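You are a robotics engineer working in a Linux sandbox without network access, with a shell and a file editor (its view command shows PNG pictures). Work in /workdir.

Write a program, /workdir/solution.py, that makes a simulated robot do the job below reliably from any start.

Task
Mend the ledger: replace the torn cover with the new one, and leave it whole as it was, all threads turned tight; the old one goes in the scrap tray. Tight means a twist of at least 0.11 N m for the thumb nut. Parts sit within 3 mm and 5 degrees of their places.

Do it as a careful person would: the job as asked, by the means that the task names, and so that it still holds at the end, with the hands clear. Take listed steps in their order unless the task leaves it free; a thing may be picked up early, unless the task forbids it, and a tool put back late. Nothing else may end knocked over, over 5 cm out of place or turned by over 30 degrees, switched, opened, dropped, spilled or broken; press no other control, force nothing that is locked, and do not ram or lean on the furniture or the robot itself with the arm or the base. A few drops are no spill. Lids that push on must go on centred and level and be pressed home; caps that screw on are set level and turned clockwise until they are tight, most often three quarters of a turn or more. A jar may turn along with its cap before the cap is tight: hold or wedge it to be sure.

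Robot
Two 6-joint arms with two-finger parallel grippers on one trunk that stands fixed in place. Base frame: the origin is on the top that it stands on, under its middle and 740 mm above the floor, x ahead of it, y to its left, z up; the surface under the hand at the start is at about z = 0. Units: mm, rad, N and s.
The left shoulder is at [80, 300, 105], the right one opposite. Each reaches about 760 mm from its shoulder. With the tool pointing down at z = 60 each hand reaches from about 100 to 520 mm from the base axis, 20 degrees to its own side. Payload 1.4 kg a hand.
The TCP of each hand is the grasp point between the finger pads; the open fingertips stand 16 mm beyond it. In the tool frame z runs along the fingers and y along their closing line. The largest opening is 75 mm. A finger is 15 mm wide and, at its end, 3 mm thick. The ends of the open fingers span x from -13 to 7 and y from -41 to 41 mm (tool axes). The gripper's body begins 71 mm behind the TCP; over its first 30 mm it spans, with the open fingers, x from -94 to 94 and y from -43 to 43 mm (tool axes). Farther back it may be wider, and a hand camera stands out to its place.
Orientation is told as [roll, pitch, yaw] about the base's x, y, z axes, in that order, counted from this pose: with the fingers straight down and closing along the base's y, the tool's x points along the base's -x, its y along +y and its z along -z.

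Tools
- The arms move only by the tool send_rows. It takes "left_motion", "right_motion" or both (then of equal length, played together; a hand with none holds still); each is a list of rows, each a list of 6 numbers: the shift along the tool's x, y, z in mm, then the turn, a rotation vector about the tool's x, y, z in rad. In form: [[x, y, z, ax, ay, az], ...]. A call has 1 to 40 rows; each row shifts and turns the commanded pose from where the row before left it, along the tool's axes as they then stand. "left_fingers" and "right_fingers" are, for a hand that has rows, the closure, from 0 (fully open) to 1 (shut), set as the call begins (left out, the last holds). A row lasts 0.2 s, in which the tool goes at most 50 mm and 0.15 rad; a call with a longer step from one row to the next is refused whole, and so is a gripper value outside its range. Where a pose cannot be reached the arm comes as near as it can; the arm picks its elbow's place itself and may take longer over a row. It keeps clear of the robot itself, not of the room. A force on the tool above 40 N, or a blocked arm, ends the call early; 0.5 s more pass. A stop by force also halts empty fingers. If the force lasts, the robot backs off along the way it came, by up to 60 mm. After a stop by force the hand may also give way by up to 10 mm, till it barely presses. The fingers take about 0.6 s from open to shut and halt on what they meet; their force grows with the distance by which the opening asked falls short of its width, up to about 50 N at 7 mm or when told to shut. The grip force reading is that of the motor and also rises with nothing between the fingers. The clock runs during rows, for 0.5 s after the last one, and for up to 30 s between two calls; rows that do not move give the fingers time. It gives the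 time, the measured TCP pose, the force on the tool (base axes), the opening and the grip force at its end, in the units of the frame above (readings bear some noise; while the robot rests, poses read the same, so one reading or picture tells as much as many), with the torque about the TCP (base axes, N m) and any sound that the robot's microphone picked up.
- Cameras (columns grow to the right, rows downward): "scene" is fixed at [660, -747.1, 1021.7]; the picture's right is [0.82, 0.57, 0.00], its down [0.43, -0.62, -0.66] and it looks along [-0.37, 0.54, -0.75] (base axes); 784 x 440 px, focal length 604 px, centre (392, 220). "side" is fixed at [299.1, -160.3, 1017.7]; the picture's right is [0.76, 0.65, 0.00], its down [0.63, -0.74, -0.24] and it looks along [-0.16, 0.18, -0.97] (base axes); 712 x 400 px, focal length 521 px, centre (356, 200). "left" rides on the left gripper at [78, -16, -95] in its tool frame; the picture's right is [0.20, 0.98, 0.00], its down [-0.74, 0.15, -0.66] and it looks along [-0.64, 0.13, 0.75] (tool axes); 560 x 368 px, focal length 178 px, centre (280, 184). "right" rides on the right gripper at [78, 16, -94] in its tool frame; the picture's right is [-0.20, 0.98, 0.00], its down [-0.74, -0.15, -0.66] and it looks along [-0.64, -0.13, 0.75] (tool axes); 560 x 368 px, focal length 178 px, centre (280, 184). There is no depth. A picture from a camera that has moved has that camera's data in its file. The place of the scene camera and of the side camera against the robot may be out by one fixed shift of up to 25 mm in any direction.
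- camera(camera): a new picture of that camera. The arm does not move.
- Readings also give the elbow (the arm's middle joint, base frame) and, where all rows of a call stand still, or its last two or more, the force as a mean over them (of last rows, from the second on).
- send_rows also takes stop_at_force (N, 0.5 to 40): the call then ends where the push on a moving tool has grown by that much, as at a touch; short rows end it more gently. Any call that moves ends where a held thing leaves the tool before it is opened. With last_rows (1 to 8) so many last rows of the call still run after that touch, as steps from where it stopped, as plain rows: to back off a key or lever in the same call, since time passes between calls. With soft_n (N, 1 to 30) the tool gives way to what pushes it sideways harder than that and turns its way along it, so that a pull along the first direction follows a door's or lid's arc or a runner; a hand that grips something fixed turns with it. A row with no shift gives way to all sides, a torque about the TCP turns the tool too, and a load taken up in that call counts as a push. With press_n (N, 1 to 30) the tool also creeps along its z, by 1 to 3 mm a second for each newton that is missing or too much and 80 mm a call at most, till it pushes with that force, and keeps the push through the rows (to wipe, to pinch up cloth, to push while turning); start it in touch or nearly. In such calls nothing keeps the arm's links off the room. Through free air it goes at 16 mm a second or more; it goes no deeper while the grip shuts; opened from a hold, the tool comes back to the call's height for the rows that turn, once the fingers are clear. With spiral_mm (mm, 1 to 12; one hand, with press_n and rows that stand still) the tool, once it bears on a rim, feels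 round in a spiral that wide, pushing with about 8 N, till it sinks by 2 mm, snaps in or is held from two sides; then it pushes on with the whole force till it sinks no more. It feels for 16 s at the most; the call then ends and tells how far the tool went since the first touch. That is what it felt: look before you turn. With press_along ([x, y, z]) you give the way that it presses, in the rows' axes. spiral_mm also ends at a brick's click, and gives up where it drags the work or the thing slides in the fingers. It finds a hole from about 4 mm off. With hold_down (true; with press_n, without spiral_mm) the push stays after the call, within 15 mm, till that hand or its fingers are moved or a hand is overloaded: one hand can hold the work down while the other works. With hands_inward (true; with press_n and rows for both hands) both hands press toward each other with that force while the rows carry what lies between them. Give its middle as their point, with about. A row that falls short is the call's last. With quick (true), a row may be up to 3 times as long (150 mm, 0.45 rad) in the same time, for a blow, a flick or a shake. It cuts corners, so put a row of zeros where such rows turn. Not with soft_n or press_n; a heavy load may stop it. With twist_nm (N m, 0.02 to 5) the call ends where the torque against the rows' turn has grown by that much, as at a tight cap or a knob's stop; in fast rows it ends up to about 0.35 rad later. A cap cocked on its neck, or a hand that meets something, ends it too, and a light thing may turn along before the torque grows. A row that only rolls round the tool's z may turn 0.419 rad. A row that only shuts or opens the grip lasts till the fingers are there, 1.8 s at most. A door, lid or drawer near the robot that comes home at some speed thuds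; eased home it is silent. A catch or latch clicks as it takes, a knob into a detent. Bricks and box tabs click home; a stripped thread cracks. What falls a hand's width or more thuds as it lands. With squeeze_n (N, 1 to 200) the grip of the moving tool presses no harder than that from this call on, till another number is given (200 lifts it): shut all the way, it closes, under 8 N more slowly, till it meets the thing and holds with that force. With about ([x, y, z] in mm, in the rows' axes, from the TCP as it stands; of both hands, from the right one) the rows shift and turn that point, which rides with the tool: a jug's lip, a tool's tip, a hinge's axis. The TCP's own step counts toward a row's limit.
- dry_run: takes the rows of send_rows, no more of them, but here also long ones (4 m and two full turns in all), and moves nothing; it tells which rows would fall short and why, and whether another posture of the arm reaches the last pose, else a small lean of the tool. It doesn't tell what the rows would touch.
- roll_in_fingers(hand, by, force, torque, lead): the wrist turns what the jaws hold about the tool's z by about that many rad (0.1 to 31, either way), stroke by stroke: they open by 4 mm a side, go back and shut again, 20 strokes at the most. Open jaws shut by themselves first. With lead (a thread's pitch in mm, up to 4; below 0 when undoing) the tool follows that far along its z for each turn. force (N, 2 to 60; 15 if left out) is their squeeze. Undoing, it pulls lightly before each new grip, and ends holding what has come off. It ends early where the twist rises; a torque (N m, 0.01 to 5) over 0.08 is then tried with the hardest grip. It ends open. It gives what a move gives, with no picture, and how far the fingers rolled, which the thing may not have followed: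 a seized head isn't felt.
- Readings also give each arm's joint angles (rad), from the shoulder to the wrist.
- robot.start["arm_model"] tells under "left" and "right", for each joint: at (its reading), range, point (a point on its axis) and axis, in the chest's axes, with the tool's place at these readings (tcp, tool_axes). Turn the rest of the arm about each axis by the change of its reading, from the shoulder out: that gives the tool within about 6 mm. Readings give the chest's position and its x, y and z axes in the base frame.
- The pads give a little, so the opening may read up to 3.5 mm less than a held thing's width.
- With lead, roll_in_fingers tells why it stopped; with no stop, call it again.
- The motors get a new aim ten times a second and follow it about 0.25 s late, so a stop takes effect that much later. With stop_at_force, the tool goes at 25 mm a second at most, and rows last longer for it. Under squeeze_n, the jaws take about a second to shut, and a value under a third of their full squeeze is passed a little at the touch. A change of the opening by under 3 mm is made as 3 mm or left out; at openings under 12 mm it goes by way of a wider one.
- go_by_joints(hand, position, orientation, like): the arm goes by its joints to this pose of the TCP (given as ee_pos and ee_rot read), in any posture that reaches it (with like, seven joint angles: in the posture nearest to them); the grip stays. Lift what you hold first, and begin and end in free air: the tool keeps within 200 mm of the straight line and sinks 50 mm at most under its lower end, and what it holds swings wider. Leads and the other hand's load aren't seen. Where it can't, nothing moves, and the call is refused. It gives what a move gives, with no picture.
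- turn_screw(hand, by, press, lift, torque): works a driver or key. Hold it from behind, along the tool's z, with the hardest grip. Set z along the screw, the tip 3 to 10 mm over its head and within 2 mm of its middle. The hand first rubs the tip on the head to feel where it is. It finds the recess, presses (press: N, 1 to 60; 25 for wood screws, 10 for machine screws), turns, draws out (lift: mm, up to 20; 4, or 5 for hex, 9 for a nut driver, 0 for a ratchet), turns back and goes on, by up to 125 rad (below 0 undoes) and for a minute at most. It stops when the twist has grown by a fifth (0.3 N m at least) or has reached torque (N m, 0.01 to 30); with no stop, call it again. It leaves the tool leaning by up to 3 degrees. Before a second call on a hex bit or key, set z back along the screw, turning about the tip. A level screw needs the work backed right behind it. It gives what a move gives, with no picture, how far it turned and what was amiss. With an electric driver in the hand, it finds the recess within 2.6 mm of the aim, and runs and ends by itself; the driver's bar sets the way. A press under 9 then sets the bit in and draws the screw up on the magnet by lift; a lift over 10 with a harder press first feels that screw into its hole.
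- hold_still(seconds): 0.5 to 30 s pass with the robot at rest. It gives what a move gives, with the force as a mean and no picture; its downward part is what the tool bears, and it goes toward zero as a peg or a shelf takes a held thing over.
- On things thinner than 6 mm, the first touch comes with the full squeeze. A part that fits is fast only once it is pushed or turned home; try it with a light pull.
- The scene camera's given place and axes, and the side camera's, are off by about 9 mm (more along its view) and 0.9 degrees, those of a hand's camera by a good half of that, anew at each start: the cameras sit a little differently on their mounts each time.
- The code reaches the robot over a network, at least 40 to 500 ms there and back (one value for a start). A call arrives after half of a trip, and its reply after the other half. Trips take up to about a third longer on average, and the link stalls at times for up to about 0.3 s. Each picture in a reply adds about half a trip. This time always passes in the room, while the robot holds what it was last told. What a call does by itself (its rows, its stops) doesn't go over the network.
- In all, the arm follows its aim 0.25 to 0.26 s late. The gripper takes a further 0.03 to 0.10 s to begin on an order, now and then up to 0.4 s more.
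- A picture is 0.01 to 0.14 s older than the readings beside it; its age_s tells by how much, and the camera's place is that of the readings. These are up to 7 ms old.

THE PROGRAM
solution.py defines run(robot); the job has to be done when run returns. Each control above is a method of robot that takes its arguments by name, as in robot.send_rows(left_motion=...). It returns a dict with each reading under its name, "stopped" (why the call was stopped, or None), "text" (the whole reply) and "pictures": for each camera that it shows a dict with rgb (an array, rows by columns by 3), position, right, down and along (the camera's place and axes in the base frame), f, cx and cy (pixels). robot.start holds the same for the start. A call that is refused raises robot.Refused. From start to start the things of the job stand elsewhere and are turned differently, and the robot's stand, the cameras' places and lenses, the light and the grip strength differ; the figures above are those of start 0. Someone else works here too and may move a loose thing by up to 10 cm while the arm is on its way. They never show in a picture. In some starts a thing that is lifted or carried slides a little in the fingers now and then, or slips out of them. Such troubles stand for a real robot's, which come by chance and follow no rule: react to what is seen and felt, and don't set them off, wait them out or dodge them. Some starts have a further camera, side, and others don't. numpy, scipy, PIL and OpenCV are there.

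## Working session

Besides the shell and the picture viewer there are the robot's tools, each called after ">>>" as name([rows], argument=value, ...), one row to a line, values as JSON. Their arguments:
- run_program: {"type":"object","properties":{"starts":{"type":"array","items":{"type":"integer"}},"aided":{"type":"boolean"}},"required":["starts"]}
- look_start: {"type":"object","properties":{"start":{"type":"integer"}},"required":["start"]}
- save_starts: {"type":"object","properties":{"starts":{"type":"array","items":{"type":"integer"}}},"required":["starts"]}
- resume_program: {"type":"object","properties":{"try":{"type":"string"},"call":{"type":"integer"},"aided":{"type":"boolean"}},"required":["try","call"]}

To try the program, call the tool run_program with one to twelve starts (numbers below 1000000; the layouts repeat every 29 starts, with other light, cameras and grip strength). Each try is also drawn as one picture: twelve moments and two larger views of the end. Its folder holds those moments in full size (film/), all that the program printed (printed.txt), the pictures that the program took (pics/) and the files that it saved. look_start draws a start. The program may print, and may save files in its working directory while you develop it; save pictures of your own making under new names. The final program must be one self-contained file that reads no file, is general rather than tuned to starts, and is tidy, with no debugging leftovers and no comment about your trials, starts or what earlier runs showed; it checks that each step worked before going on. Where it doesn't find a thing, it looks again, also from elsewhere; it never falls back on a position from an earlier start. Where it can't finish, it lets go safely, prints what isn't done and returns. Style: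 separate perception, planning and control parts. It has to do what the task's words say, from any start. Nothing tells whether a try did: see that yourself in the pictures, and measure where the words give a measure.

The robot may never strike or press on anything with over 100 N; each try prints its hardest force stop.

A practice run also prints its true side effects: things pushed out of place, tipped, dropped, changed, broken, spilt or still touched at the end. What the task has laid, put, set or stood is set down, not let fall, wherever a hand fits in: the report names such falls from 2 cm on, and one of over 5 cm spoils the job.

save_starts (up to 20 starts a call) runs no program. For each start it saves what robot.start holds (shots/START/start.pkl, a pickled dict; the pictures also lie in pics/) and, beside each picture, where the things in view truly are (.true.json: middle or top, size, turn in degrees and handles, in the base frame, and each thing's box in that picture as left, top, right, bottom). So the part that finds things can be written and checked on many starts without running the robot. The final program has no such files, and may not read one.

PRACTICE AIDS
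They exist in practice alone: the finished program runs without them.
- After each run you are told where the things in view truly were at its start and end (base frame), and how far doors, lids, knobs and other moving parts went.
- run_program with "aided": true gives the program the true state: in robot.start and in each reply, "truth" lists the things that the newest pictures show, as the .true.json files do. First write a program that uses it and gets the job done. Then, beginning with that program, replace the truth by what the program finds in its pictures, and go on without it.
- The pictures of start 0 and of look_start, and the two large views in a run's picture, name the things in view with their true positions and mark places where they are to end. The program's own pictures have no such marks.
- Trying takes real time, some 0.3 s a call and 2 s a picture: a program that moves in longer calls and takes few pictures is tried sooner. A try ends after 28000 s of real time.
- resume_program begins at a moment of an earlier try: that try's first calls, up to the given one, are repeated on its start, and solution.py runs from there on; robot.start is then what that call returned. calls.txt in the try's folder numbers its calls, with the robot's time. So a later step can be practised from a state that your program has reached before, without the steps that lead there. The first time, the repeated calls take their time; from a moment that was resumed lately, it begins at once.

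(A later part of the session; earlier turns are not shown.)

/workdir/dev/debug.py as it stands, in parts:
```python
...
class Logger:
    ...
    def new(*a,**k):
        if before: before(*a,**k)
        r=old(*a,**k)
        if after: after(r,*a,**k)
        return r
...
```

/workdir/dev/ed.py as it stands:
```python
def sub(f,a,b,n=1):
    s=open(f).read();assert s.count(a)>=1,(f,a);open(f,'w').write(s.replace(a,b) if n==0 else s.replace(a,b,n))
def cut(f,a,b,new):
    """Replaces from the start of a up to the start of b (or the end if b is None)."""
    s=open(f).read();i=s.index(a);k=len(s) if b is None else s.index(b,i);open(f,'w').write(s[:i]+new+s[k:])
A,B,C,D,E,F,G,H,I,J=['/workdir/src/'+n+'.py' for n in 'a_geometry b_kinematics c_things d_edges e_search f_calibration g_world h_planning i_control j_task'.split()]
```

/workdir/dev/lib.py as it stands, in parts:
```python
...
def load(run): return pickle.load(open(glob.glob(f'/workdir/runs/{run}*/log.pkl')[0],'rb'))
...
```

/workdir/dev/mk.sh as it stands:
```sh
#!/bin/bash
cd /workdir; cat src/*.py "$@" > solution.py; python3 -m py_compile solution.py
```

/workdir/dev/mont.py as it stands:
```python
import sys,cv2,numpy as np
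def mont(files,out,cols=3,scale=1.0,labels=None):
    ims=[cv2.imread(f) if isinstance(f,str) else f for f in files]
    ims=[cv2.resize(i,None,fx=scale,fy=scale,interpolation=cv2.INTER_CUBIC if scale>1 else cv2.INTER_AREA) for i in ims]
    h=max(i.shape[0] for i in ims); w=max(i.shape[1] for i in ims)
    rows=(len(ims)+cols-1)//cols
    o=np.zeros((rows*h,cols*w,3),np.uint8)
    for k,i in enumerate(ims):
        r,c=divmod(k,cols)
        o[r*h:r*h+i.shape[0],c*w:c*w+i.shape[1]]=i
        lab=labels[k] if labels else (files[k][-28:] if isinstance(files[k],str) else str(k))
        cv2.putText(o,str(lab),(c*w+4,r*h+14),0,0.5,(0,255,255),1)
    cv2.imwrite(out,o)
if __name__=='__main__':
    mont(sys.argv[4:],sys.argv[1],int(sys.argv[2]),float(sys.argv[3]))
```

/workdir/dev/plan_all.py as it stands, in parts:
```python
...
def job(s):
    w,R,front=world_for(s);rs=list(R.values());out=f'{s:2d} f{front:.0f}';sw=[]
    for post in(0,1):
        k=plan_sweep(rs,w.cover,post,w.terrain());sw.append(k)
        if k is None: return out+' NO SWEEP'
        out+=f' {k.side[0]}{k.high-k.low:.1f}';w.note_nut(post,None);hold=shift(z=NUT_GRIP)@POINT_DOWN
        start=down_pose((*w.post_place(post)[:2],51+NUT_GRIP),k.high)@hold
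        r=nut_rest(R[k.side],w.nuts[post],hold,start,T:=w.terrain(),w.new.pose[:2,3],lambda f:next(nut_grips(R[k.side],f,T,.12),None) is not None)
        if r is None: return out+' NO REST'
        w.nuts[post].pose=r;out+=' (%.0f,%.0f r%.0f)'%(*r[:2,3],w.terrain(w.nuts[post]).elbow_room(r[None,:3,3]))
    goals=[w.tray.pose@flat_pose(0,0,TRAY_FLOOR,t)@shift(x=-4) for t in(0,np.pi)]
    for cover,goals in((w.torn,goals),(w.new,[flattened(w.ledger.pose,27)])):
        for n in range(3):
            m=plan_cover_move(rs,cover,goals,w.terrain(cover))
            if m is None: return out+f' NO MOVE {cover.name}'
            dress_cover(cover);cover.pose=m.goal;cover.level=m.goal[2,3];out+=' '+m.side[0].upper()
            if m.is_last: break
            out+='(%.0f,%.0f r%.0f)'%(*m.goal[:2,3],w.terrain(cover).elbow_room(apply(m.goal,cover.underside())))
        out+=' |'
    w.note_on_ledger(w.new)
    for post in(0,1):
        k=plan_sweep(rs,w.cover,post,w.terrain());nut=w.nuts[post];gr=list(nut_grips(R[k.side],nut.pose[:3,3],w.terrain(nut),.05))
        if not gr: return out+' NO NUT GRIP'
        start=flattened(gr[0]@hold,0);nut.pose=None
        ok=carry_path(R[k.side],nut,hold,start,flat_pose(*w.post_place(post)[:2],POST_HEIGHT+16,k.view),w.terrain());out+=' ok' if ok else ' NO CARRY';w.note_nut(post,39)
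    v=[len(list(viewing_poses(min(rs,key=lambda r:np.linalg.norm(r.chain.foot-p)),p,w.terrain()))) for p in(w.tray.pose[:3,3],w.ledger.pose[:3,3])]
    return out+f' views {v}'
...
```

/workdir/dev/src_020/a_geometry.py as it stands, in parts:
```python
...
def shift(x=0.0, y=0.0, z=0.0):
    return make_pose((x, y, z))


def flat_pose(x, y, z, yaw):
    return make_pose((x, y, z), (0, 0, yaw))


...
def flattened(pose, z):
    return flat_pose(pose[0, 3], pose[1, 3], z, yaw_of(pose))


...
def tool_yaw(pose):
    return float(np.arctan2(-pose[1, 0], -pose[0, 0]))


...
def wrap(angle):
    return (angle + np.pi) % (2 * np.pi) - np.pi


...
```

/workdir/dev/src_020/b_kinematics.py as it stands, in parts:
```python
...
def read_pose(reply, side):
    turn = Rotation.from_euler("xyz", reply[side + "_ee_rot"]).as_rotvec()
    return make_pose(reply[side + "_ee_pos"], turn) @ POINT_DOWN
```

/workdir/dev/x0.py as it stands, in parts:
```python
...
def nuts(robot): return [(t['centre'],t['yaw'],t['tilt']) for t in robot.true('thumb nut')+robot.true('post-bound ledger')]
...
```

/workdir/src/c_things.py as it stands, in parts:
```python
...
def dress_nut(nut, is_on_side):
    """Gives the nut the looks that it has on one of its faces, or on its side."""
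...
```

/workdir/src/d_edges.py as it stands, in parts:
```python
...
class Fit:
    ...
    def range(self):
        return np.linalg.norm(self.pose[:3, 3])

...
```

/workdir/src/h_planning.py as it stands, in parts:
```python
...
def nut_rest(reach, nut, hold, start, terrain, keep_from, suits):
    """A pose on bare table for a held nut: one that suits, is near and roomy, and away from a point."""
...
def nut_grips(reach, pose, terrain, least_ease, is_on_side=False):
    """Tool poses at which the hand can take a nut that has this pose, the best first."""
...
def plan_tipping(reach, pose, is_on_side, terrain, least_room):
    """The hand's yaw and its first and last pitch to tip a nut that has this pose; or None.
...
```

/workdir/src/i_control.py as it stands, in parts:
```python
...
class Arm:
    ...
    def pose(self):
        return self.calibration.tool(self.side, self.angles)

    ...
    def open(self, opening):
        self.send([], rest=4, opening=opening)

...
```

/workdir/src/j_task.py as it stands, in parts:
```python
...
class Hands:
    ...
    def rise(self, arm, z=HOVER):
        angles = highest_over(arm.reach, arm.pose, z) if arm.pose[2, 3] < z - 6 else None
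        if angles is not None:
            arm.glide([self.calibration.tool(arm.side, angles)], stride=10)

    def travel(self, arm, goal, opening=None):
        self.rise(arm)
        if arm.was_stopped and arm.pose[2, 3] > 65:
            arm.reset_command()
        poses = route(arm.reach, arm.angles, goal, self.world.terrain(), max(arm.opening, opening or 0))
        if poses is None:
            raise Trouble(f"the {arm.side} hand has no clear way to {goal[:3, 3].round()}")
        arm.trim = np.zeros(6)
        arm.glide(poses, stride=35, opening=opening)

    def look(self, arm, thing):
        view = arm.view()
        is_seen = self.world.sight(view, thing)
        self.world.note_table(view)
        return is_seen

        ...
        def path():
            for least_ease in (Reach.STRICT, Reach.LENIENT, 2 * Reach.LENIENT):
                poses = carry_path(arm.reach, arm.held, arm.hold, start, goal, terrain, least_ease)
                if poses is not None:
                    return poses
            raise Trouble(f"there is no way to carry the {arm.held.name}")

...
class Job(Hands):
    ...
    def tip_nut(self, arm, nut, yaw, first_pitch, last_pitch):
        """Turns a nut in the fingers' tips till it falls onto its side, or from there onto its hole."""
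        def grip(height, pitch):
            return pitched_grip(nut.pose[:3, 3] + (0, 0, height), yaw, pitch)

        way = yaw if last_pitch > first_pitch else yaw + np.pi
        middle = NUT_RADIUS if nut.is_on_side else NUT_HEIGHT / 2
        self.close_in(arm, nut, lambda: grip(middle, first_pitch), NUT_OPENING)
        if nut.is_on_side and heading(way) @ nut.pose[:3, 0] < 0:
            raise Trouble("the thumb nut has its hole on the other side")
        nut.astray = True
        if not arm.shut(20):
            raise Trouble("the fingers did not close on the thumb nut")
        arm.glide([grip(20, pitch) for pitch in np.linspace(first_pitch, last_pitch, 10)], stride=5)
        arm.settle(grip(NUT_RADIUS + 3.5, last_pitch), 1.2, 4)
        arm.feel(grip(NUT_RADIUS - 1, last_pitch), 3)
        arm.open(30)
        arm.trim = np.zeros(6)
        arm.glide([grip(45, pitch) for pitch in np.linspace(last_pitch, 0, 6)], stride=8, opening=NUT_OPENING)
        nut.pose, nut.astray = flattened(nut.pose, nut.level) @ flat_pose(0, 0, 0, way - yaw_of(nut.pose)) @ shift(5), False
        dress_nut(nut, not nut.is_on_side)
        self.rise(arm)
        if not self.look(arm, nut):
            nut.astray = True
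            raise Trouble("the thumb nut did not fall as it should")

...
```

```bash
cd /workdir/dev; cat > q23.py <<'EOF'
from lib import *
import os
for run in ['031_start20','027_start13','027_start14','027_start16','027_start19','027_start21','027_start22']:
    L=load(run)
    for l in open(f'/workdir/runs/{run}/trace.txt'):
        if ' twist ' not in l or 'send' in l: continue
        c=int(l.split()[0]);k=c
        while 'twist_nm' not in L[k][1]: k-=1
        side='left' if 'left_motion' in L[k][1] else 'right';s=''
        T=read_pose(L[k][2],side)
        def tr(i):
            while 'truth' not in L[i][2]: i-=1
            t=[t for t in L[i][2]['truth'] if 'nut' in t['name']];t=min(t,key=lambda t:np.hypot(*(np.array(t['centre'][:2])-T[:2,3])))
            le=[t for t in L[i][2]['truth'] if 'ledger' in t['name']]
            return t['yaw'],le[0]['yaw'] if le else 0
        y0=tr(k);t0=np.degrees(tool_yaw(T))
        for i in range(k,c+3):
            r=L[i][2]
            if side+'_moment' not in r: continue
            s+=' %.0f/%d/%.2f'%(np.degrees(wrap(tool_yaw(read_pose(r,side))-np.radians(t0))),(tr(i)[0]-y0[0]+180)%360-180,r[side+'_moment'][2])
        print(run,side[0],s,'ledger',tr(c)[1]-y0[1],'F',L[c][2][side+'_grasp_force'])
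EOF
python3 q23.py; grep -o "how far.*" /workdir/runs/031_start20/*.txt | head -3
```

```text
031_start20 l  0/0/-0.10 0/1/-0.07 -0/1/0.04 -0/0/0.14 -1/0/0.16 -3/-2/0.18 -4/-3/0.16 -5/-4/0.24 -6/-5/0.28 165/-5/0.04 ledger 0.0 F 53.9
031_start20 l  0/0/-0.14 0/1/-0.11 0/1/0.02 -1/0/0.08 -2/-1/0.18 -3/-2/0.18 -4/-3/0.22 -6/-4/0.21 -7/-6/0.24 6/-6/0.01 ledger 0.0 F 53.9
027_start13 l  0/0/-0.14 0/1/-0.08 -0/1/0.02 -0/1/0.11 -1/0/0.22 -2/-1/0.21 -4/-3/0.22 -5/-3/0.21 -6/-4/0.25 -7/-5/0.30 -62/-5/0.02 ledger 0.0 F 51.4
027_start13 l  0/0/-0.18 0/0/-0.11 -0/0/0.03 -0/0/0.09 -1/-1/0.16 -3/-2/0.18 -4/-4/0.22 -5/-4/0.22 -7/-5/0.25 -8/-6/0.33 7/-6/-0.01 ledger 0.0 F 51.2
027_start14 l  0/0/0.00 0/0/-0.06 -0/0/0.00 -0/0/0.11 -1/-1/0.16 -3/-2/0.17 -4/-3/0.19 -5/-4/0.25 -7/-6/0.23 -173/-6/0.07 ledger 0.0 F 57.2
027_start14 l  0/0/-0.17 -0/0/-0.10 -0/0/0.00 -1/0/0.05 -2/-1/0.19 -3/-2/0.22 -4/-3/0.22 -6/-4/0.19 -7/-4/0.26 -8/-4/0.20 -9/-5/0.23 146/-5/-0.03 ledger 0.0 F 56.2
027_start16 l  0/0/-0.16 0/0/-0.14 -0/0/0.05 -1/0/0.20 -2/-2/0.17 -3/-3/0.20 -4/-4/0.26 -6/-5/0.30 172/-5/-0.03 ledger 0.0 F 56.8
027_start16 l  0/0/-0.17 0/1/-0.07 -0/1/-0.01 -0/0/0.12 -1/0/0.21 -3/-2/0.19 -4/-3/0.24 -5/-4/0.29 43/-4/0.01 ledger 0.0 F 57.2
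027_start19 l  0/0/-0.23 0/0/-0.12 -0/0/0.06 -0/0/0.17 -2/-1/0.21 -3/-2/0.15 -4/-4/0.22 -5/-5/0.25 -7/-6/0.18 -8/-7/0.29 -176/-7/0.04 ledger 0.0 F 52.4
027_start19 l  0/0/-0.12 0/0/-0.10 0/0/0.06 -0/0/0.13 -2/-1/0.14 -3/-2/0.20 -4/-3/0.24 -6/-4/0.19 -6/-4/0.29 2/-4/0.01 ledger 0.0 F 52.3
027_start21 l  0/0/-0.14 0/0/-0.06 -0/0/-0.02 -0/0/0.13 -1/0/0.19 -2/-1/0.22 -3/-2/0.31 -5/-3/0.32 55/-3/-0.02 ledger 0.0 F 51.5
027_start21 l  0/0/-0.09 0/0/-0.12 -0/0/0.01 -1/0/0.12 -2/-1/0.12 -3/-3/0.15 -4/-4/0.19 -6/-5/0.22 -7/-6/0.22 -8/-7/0.24 -9/-8/0.28 -7/-8/-0.01 ledger 0.0 F 51.3
027_start22 l  0/0/-0.06 0/0/-0.07 -0/0/-0.01 -1/0/0.13 -2/-1/0.11 -3/-2/0.18 -4/-3/0.17 -6/-4/0.25 -7/-5/0.21 -8/-6/0.23 -9/-6/0.20 -11/-7/0.31 -12/-7/0.30 167/-7/0.01 ledger 0.0 F 51.3
027_start22 l  0/0/-0.25 0/0/-0.08 -0/0/0.02 -0/0/0.13 -1/0/0.25 -2/-1/0.31 27/-1/0.01 ledger 0.0 F 51.6
```

>>> resume_program(try="027_start24", call=279, aided=true)

```text
start 24: the program ran to its end; ended at 1314 s after 214 calls; force stops 0; side effects: none; picture: runs/032_start24/film.png
truly, at the start (base frame, mm): post-bound ledger middle [248.0, -26.0, 23.0], turned 97.0 degrees; new cover middle [281.0, -291.0, 6.0], turned 23.0 degrees; thumb nut middle [309.0, 51.0, 46.0], turned 97.0 degrees; thumb nut middle [170.0, 34.0, 46.0], turned 97.0 degrees; torn cover middle [248.0, -26.0, 33.0], turned 97.0 degrees; scrap top [305.0, 195.0, 4.0], turned 90.0 degrees; scrap tray middle [305.0, 195.0, 14.0], turned 90.0 degrees; pocket volume middle [305.0, -534.0, 62.0], turned 90.0 degrees; pocket volume middle [305.0, -588.0, 62.0], turned 90.0 degrees; sorting stand middle [305.0, -615.0, 19.0], turned 90.0 degrees; pocket volume middle [305.0, -642.0, 62.0], turned -90.0 degrees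; pocket volume middle [305.0, -696.0, 62.0], turned 90.0 degrees
truly, at the end (base frame, mm): post-bound ledger middle [245.0, -17.0, 23.0], turned 96.0 degrees; new cover middle [244.0, -16.0, 33.0], turned 96.0 degrees; thumb nut middle [306.0, 60.0, 46.0], turned -32.0 degrees; thumb nut middle [167.0, 44.0, 46.0], turned -152.0 degrees; torn cover middle [304.0, 191.0, 10.0], turned 90.0 degrees; scrap top [305.0, 195.0, 4.0], turned 90.0 degrees; pocket volume middle [305.0, -534.0, 62.0], turned 90.0 degrees; scrap tray middle [305.0, 195.0, 14.0], turned 90.0 degrees; pocket volume middle [305.0, -588.0, 62.0], turned 90.0 degrees; sorting stand middle [305.0, -615.0, 19.0], turned 90.0 degrees; pocket volume middle [305.0, -642.0, 62.0], turned -90.0 degrees; pocket volume middle [305.0, -696.0, 62.0], turned 90.0 degrees
('027_start24', 279)
the right arm did not get where it was sent
the thumb nut slipped from the left hand
The ledger is mended.
calls 215 sim 1314 real 562 troubles 2
```

```bash
cd /workdir; grep -vE "opening': 0, 'twist|nut on post" runs/032_start24/trace.txt | cut -c1-200 | grep -B12 -A22 '!!' | head -110
```

```text
 13 == put_aside t=757 right
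 13 == carry t=757 right
 15 held thumb nut [0.8 -0.1 -1.4 | 0.0 -1.4 -0.0] <415 32 0 y150 t0> <43 148 30 y100 t1>
 17   settled [1.9 -6.8 -2.4 | 1.2 0.1 0.1]
 19 held thumb nut [0.2 0.0 -0.7 | -0.0 -0.4 0.0] <415 32 0 y150 t0> <93 128 10 y92 t3>
 19 == set_down t=770 right 42
 22   settled [2.5 -5.9 -1.8 | 1.4 0.3 -0.0]
 23   send r {'stop_at_force': 4} (87.8 135.0 25.0 y0.2 t0.8) lag [0.0 -7.5 -23.5 | 1.1 1.0 -0.2] F [ 0.3 -0.4  0.8] M [-0.03  0.04 -0.02] w 22.9 
 24   send r {'opening': 42} (87.9 135.1 24.6 y0.2 t0.9) lag [-0.3 -7.4 -23.1 | 1.1 1.0 -0.1] F [0.44 1.09 0.52] M [-0.01 -0.01  0.02] w 42.2 
 26 sight r thumb nut True  (85.9 135.2 0.0 y0.2 t0.0) 22/1.00 <415 32 0 y150 t0> <93 131 0 y93 t0>
 26 STEP put_nut_on at call 305
 26 == put_nut_on t=779 0
 27 !! trouble the right arm did not get where it was sent
 27 == clear_hands t=780
 28   send r {'opening': 42.2} (95.4 129.1 91.8 y0.3 t1.9) lag [-0.1 -0.2 0.2 | 0.1 0.0 0.1] F [0.38 1.95 0.27] M [ 0.01 -0.06  0.02] w 42.2 
 28 STEP put_nut_on at call 307
 28 == find t=781 new cover
 30 sight r new cover True  (245.6 -14.8 27.0 y96.9 t0.0) 201/1.00 <248 -21 27 y96 t0>
 30 == find t=786 thumb nut
 33 sight l thumb nut True  (86.5 134.8 0.0 y0.2 t0.0) 22/1.00 <415 32 0 y150 t0> <93 131 0 y93 t0>
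 33 == put_nut_on t=797 0
 33 == pick_nut t=797 thumb nut
 33 == close_in t=797 left thumb nut
 34   send l {'opening': 40.0} (84.8 137.7 82.2 y-80.7 t0.8) lag [0.8 -1.6 -0.2 | -0.1 0.2 -0.0] F [ 0.23 -1.38  1.16] M [ 0.01 -0.01  0.01] w 38.9 
 36 sight l thumb nut True  (86.4 134.5 0.0 y0.2 t0.0) 22/1.00 <415 32 0 y150 t0> <93 131 0 y93 t0>
 38 sight l thumb nut True  (86.6 134.4 0.0 y0.2 t0.0) 24/1.00 <415 32 0 y150 t0> <93 131 0 y93 t0>
 39   settled [0.4 -0.7 0.2 | 0.1 0.2 0.2]
 41   send l {'opening': 0} (86.7 135.6 17.5 y-81.0 t0.3) lag [0.9 -0.0 -1.6 | 0.1 -0.1 0.2] F [-0.27 -0.02  0.95] M [ 0.04 -0.04  0.  ] w 22.9 
 41 == carry t=808 left
 43 held thumb nut [0.3 -0.1 0.7 | 0.0 -0.7 -0.0] <415 32 0 y150 t0> <93 133 12 y93 t0>
 44   settled [1.2 -0.2 -1.3 | -0.0 -0.2 0.1]
 46 held thumb nut [-0.0 0.0 0.7 | 0.0 -0.2 -0.0] <415 32 0 y150 t0> <171 43 63 y-8 t1>
 46 sight l new cover True  (245.4 -14.0 27.0 y97.0 t0.0) 129/1.00 <248 -21 27 y96 t0>
 48 held thumb nut [0.3 -0.1 0.9 | 0.0 -1.4 -0.0] <415 32 0 y150 t0> <174 43 56 y-139 t0>
 48 sight l new cover True  (242.9 -15.5 27.0 y96.8 t0.0) 179/1.00 <248 -21 27 y96 t0>
--
100 == put_nut_on t=1021 1
100 == pick_nut t=1021 thumb nut
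100 == close_in t=1021 left thumb nut
100   reset [-0.9 -0.7 3.0 | 0.3 -0.2 -0.4]
102   send l {'opening': 40.0} (421.4 28.8 79.8 y-37.2 t4.2) lag [-17.4 -2.5 2.2 | 0.4 -4.4 0.5] F [-2.33  1.56 -1.88] M [-0.14 -0.18 -0.02] w 39.6 
104 sight l thumb nut True  (411.2 40.2 0.0 y-2.1 t0.0) 22/1.00 <415 32 0 y150 t0> <168 44 39 y-152 t0>
106 sight l thumb nut True  (411.4 40.2 0.0 y-2.1 t0.0) 22/0.96 <415 32 0 y150 t0> <168 44 39 y-152 t0>
110   settled [0.0 0.5 -1.5 | -0.1 -0.1 -0.1]
112   send l {'opening': 0} (410.7 41.8 18.5 y-36.5 t0.2) lag [1.7 -0.1 3.2 | -0.0 0.5 0.1] F [-0.48  0.22  0.01] M [-0.02  0.01 -0.03] w 22.9 
112 == carry t=1040 left
114 held thumb nut [0.1 -0.0 -0.7 | 0.0 -1.1 -0.0] <416 33 12 y151 t0> <168 44 39 y-152 t0>
114   settled [1.2 -0.1 -0.2 | -0.0 -1.0 -0.0]
115 !! trouble the thumb nut slipped from the left hand
115 == clear_hands t=1047
116   send l {'opening': 42} (313.1 64.5 74.5 y44.0 t1.3) lag [0.2 0.2 -0.0 | -0.1 -0.0 -0.0] F [-0.85  0.57 -0.5 ] M [-0.01  0.01 -0.03] w 41.8 
117 STEP recover_nut at call 396
117 == find t=1050 thumb nut
117   reset [-0.1 1.1 1.8 | -0.3 0.1 -0.1]
120 sight l thumb nut True  (320.7 63.2 43.0 y44.0 t0.0) 14/0.54 15/0.58 15/0.62 11/0.46 12/0.50 16/0.62 11/0.46 16/0.67 16/0.67 15/0.62 11/0.46 10/0.42 10/0.45 23/1.00 <328 55 39 y-135 t0> <168 44 39
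120 == recover_nut t=1056 1
120 == pick_nut t=1056 thumb nut
120 == close_in t=1056 left thumb nut
121   send l {'opening': 40.0} (317.7 62.3 85.9 y-8.5 t0.4) lag [1.1 -1.5 -1.6 | 0.1 -0.0 0.5] F [ 0.31 -0.31  0.31] M [-0.02  0.01  0.  ] w 41.8 
122 sight l thumb nut True  (321.8 62.4 39.4 y44.0 t0.0) 11/0.46 16/0.67 18/0.69 11/0.46 17/0.71 16/0.62 17/0.65 23/1.00 <328 55 39 y-135 t0> <168 44 39 y-152 t0>
125 sight l thumb nut True  (322.0 62.5 38.8 y44.0 t0.0) 12/0.46 19/0.79 13/0.54 15/0.62 13/0.54 17/0.71 18/0.75 23/1.00 <328 55 39 y-135 t0> <168 44 39 y-152 t0>
126   settled [0.6 0.5 0.4 | 0.1 -0.0 0.1]
128   send l {'opening': 0} (321.7 63.6 54.9 y-7.7 t0.3) lag [0.1 -0.3 -1.2 | -0.1 -0.2 0.1] F [-0.4   0.41  0.36] M [-0.01  0.04  0.02] w 22.9 
128 == put_aside t=1068 left
128 == carry t=1068 left
130 held thumb nut [0.7 -0.1 -0.0 | 0.0 -0.8 -0.0] <327 57 55 y-135 t1> <168 44 39 y-152 t0>
130   settled [0.8 0.6 1.9 | -0.4 -0.2 -0.0]
132 held thumb nut [0.7 -0.1 0.1 | 0.0 -0.8 -0.0] <413 29 12 y-130 t0> <168 44 39 y-152 t0>
132 == set_down t=1073 left 42
133   settled [0.4 0.8 0.2 | -0.3 0.2 -0.1]
134   send l {'stop_at_force': 4} (409.8 40.8 16.4 y-2.1 t1.4) lag [0.0 -1.2 -0.0 | -0.1 -0.3 0.1] F [ 0.2 -0.7  0.3] M [-0.02 -0.03  0.02] w 22.9 STOP row 6 (left hand): the force on the tool changed
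```

```bash
cd /workdir; python3 - <<'EOF'
import sys;sys.path.insert(0,'dev')
from ed import *
f='dev/plan_all.py'
sub(f,"nut_grips(R[k.side],nut.pose[:3,3],","nut_grips(R[k.side],nut.pose,")
sub(f,"        if r is None: return out+' NO REST'\n","""        if r is None: return out+' NO REST'
        t=time.time();x=nut_rest(R[k.side],w.nuts[post],hold,start,T,w.new.pose[:2,3],lambda p:any(plan_tipping(q,p,False,T,5) for q in rs));out+=' [%s %.0fs]'%('NOFLIP' if x is None else '%.0f,%.0f'%tuple(x[:2,3]),time.time()-t)
""")
cut(J,'        nut.pose, nut.astray = flattened(nut.pose, nut.level) @','        self.rise(arm)\n        if not self.look(arm, nut)','''        nut.pose, nut.astray = flat_pose(*nut.pose[:3, 3], way) @ shift(5), False
        dress_nut(nut, not nut.is_on_side)
''')
EOF
cd dev; time python3 plan_all.py
```

```text
 0 f485 l4.0 [160,130 0s] (160,130 r60) l4.0 [90,100 0s] (200,160 r35) L | R(260,-165 r45) L | ok ok views [5, 5]
 1 f480 l4.0 [90,140 0s] (110,130 r60) l4.0 [310,90 0s] (310,90 r55) L | R | ok ok views [5, 5]
 2 f510 l4.0 [110,460 7s] (200,250 r45) l4.0 [460,240 1s] (450,200 r60) L | R(245,-135 r51) L | ok ok views [5, 5]
 3 f455 l4.0 [140,-140 12s] (120,80 r59) l4.0 [420,370 6s] (380,100 r40) L | R | ok ok views [5, 5]
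 4 f445 l4.0 [140,-70 8s] (120,80 r65) l4.0 [410,380 5s] (130,10 r57) L | R(245,-180 r25) L | ok ok views [5, 5]
 5 f520 l4.0 [90,120 1s] (110,80 r65) l4.0 [410,10 3s] (360,40 r55) L | R | ok ok views [5, 5]
 6 f520 l4.0 [430,130 4s] (140,180 r38) l4.0 [430,130 1s] (390,130 r60) L | R(275,-180 r45) L | ok ok views [5, 5]
 7 f495 l4.0 [180,130 0s] (180,130 r60) l4.0 [100,130 1s] (310,160 r35) L | R(185,-135 r28) L | ok ok views [5, 5]
 8 f520 l3.6 [440,60 10s] (110,140 r62) l4.0 [440,70 3s] (380,70 r60) L | R | ok ok views [5, 5]
 9 f440 l4.0 [140,-110 11s] (140,80 r62) l4.0 [150,-120 7s] (380,100 r45) L | R | ok ok views [5, 5]
10 f470 l4.0 [370,180 4s] (150,200 r40) l4.0 [370,180 0s] (370,170 r63) L | L | ok ok views [5, 5]
11 f510 l4.0 [430,60 7s] (110,150 r52) l4.0 [450,70 2s] (390,130 r65) L | R(275,-195 r59) L | ok ok views [5, 5]
12 f495 l4.0 [90,-130 25s] (320,140 r55) l4.0 [180,-100 26s] (390,100 r63) L | R | ok ok views [5, 5]
13 f455 l4.0 [130,-150 16s] (100,50 r60) l4.0 [170,-160 13s] (360,90 r55) L | R | ok ok views [5, 5]
14 f510 l4.0 [430,130 7s] (380,130 r60) l4.0 [450,140 0s] (450,140 r55) L | R | ok ok views [5, 5]
15 f475 l4.0 [160,130 0s] (160,130 r60) l4.0 [100,90 0s] (280,160 r35) L | R(245,-180 r38) L | ok ok views [5, 5]
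16 f505 l4.0 [170,140 2s] (120,100 r63) l4.0 [200,140 0s] (230,140 r55) L | R | ok ok views [5, 5]
17 f515 l4.0 [90,140 1s] (110,100 r65) l4.0 [460,50 5s] (390,30 r65) L | R | ok ok views [5, 5]
18 f460 l4.0 [410,120 6s] (260,210 r35) l4.0 [410,120 1s] (400,180 r60) L | L | ok ok views [5, 5]
19 f510 l4.0 [180,130 0s] (180,130 r62) l4.0 [100,120 1s] (420,160 r30) L | R(245,-180 r38) L | ok ok views [5, 5]
20 f500 l4.0 [170,140 0s] (200,140 r55) l4.0 [470,410 20s] (350,140 r50) L | R | ok ok views [5, 5]
21 f520 l4.0 [140,130 1s] (200,250 r40) l4.0 [480,140 1s] (470,220 r50) L | R(200,-105 r50) L | ok ok views [5, 5]
22 f480 l4.0 [440,170 12s] (90,90 r57) l4.0 [440,170 2s] (420,90 r60) L | R | ok ok views [5, 5]
23 f475 l4.0 [310,90 2s] (220,110 r35) l4.0 [310,90 0s] (360,80 r61) L | R | ok ok views [5, 5]
24 f505 l4.0 [90,140 1s] (110,100 r59) l4.0 [470,70 4s] (420,30 r65) L | R | ok ok views [5, 5]
25 f480 l4.0 [90,140 1s] (110,110 r58) l4.0 [140,-160 14s] (420,40 r55) L | R | ok ok views [5, 5]
26 f520 l4.0 [220,130 0s] (220,130 r62) l4.0 [140,130 2s] (330,150 r45) L | R(245,-210 r25) L | ok ok views [5, 5]
27 f515 l4.0 [100,100 2s] (100,10 r60) l4.0 [340,0 0s] (170,40 r55) L | R | ok ok views [5, 5]
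28 f490 l4.0 [430,20 8s] (90,130 r50) l4.0 [430,20 3s] (430,120 r60) L | R | ok ok views [5, 5]
real	3m8.335s
user	5m48.439s
sys	0m0.478s
```

```bash
cd /workdir; dev/mk.sh dev/debug.py; awk 'length>110{print FILENAME": "FNR": "length}' src/*.py
```

```text
src/i_control.py: 229: 113
src/j_task.py: 212: 115
src/j_task.py: 276: 114
src/j_task.py: 386: 113
src/j_task.py: 415: 112
src/j_task.py: 418: 115
```

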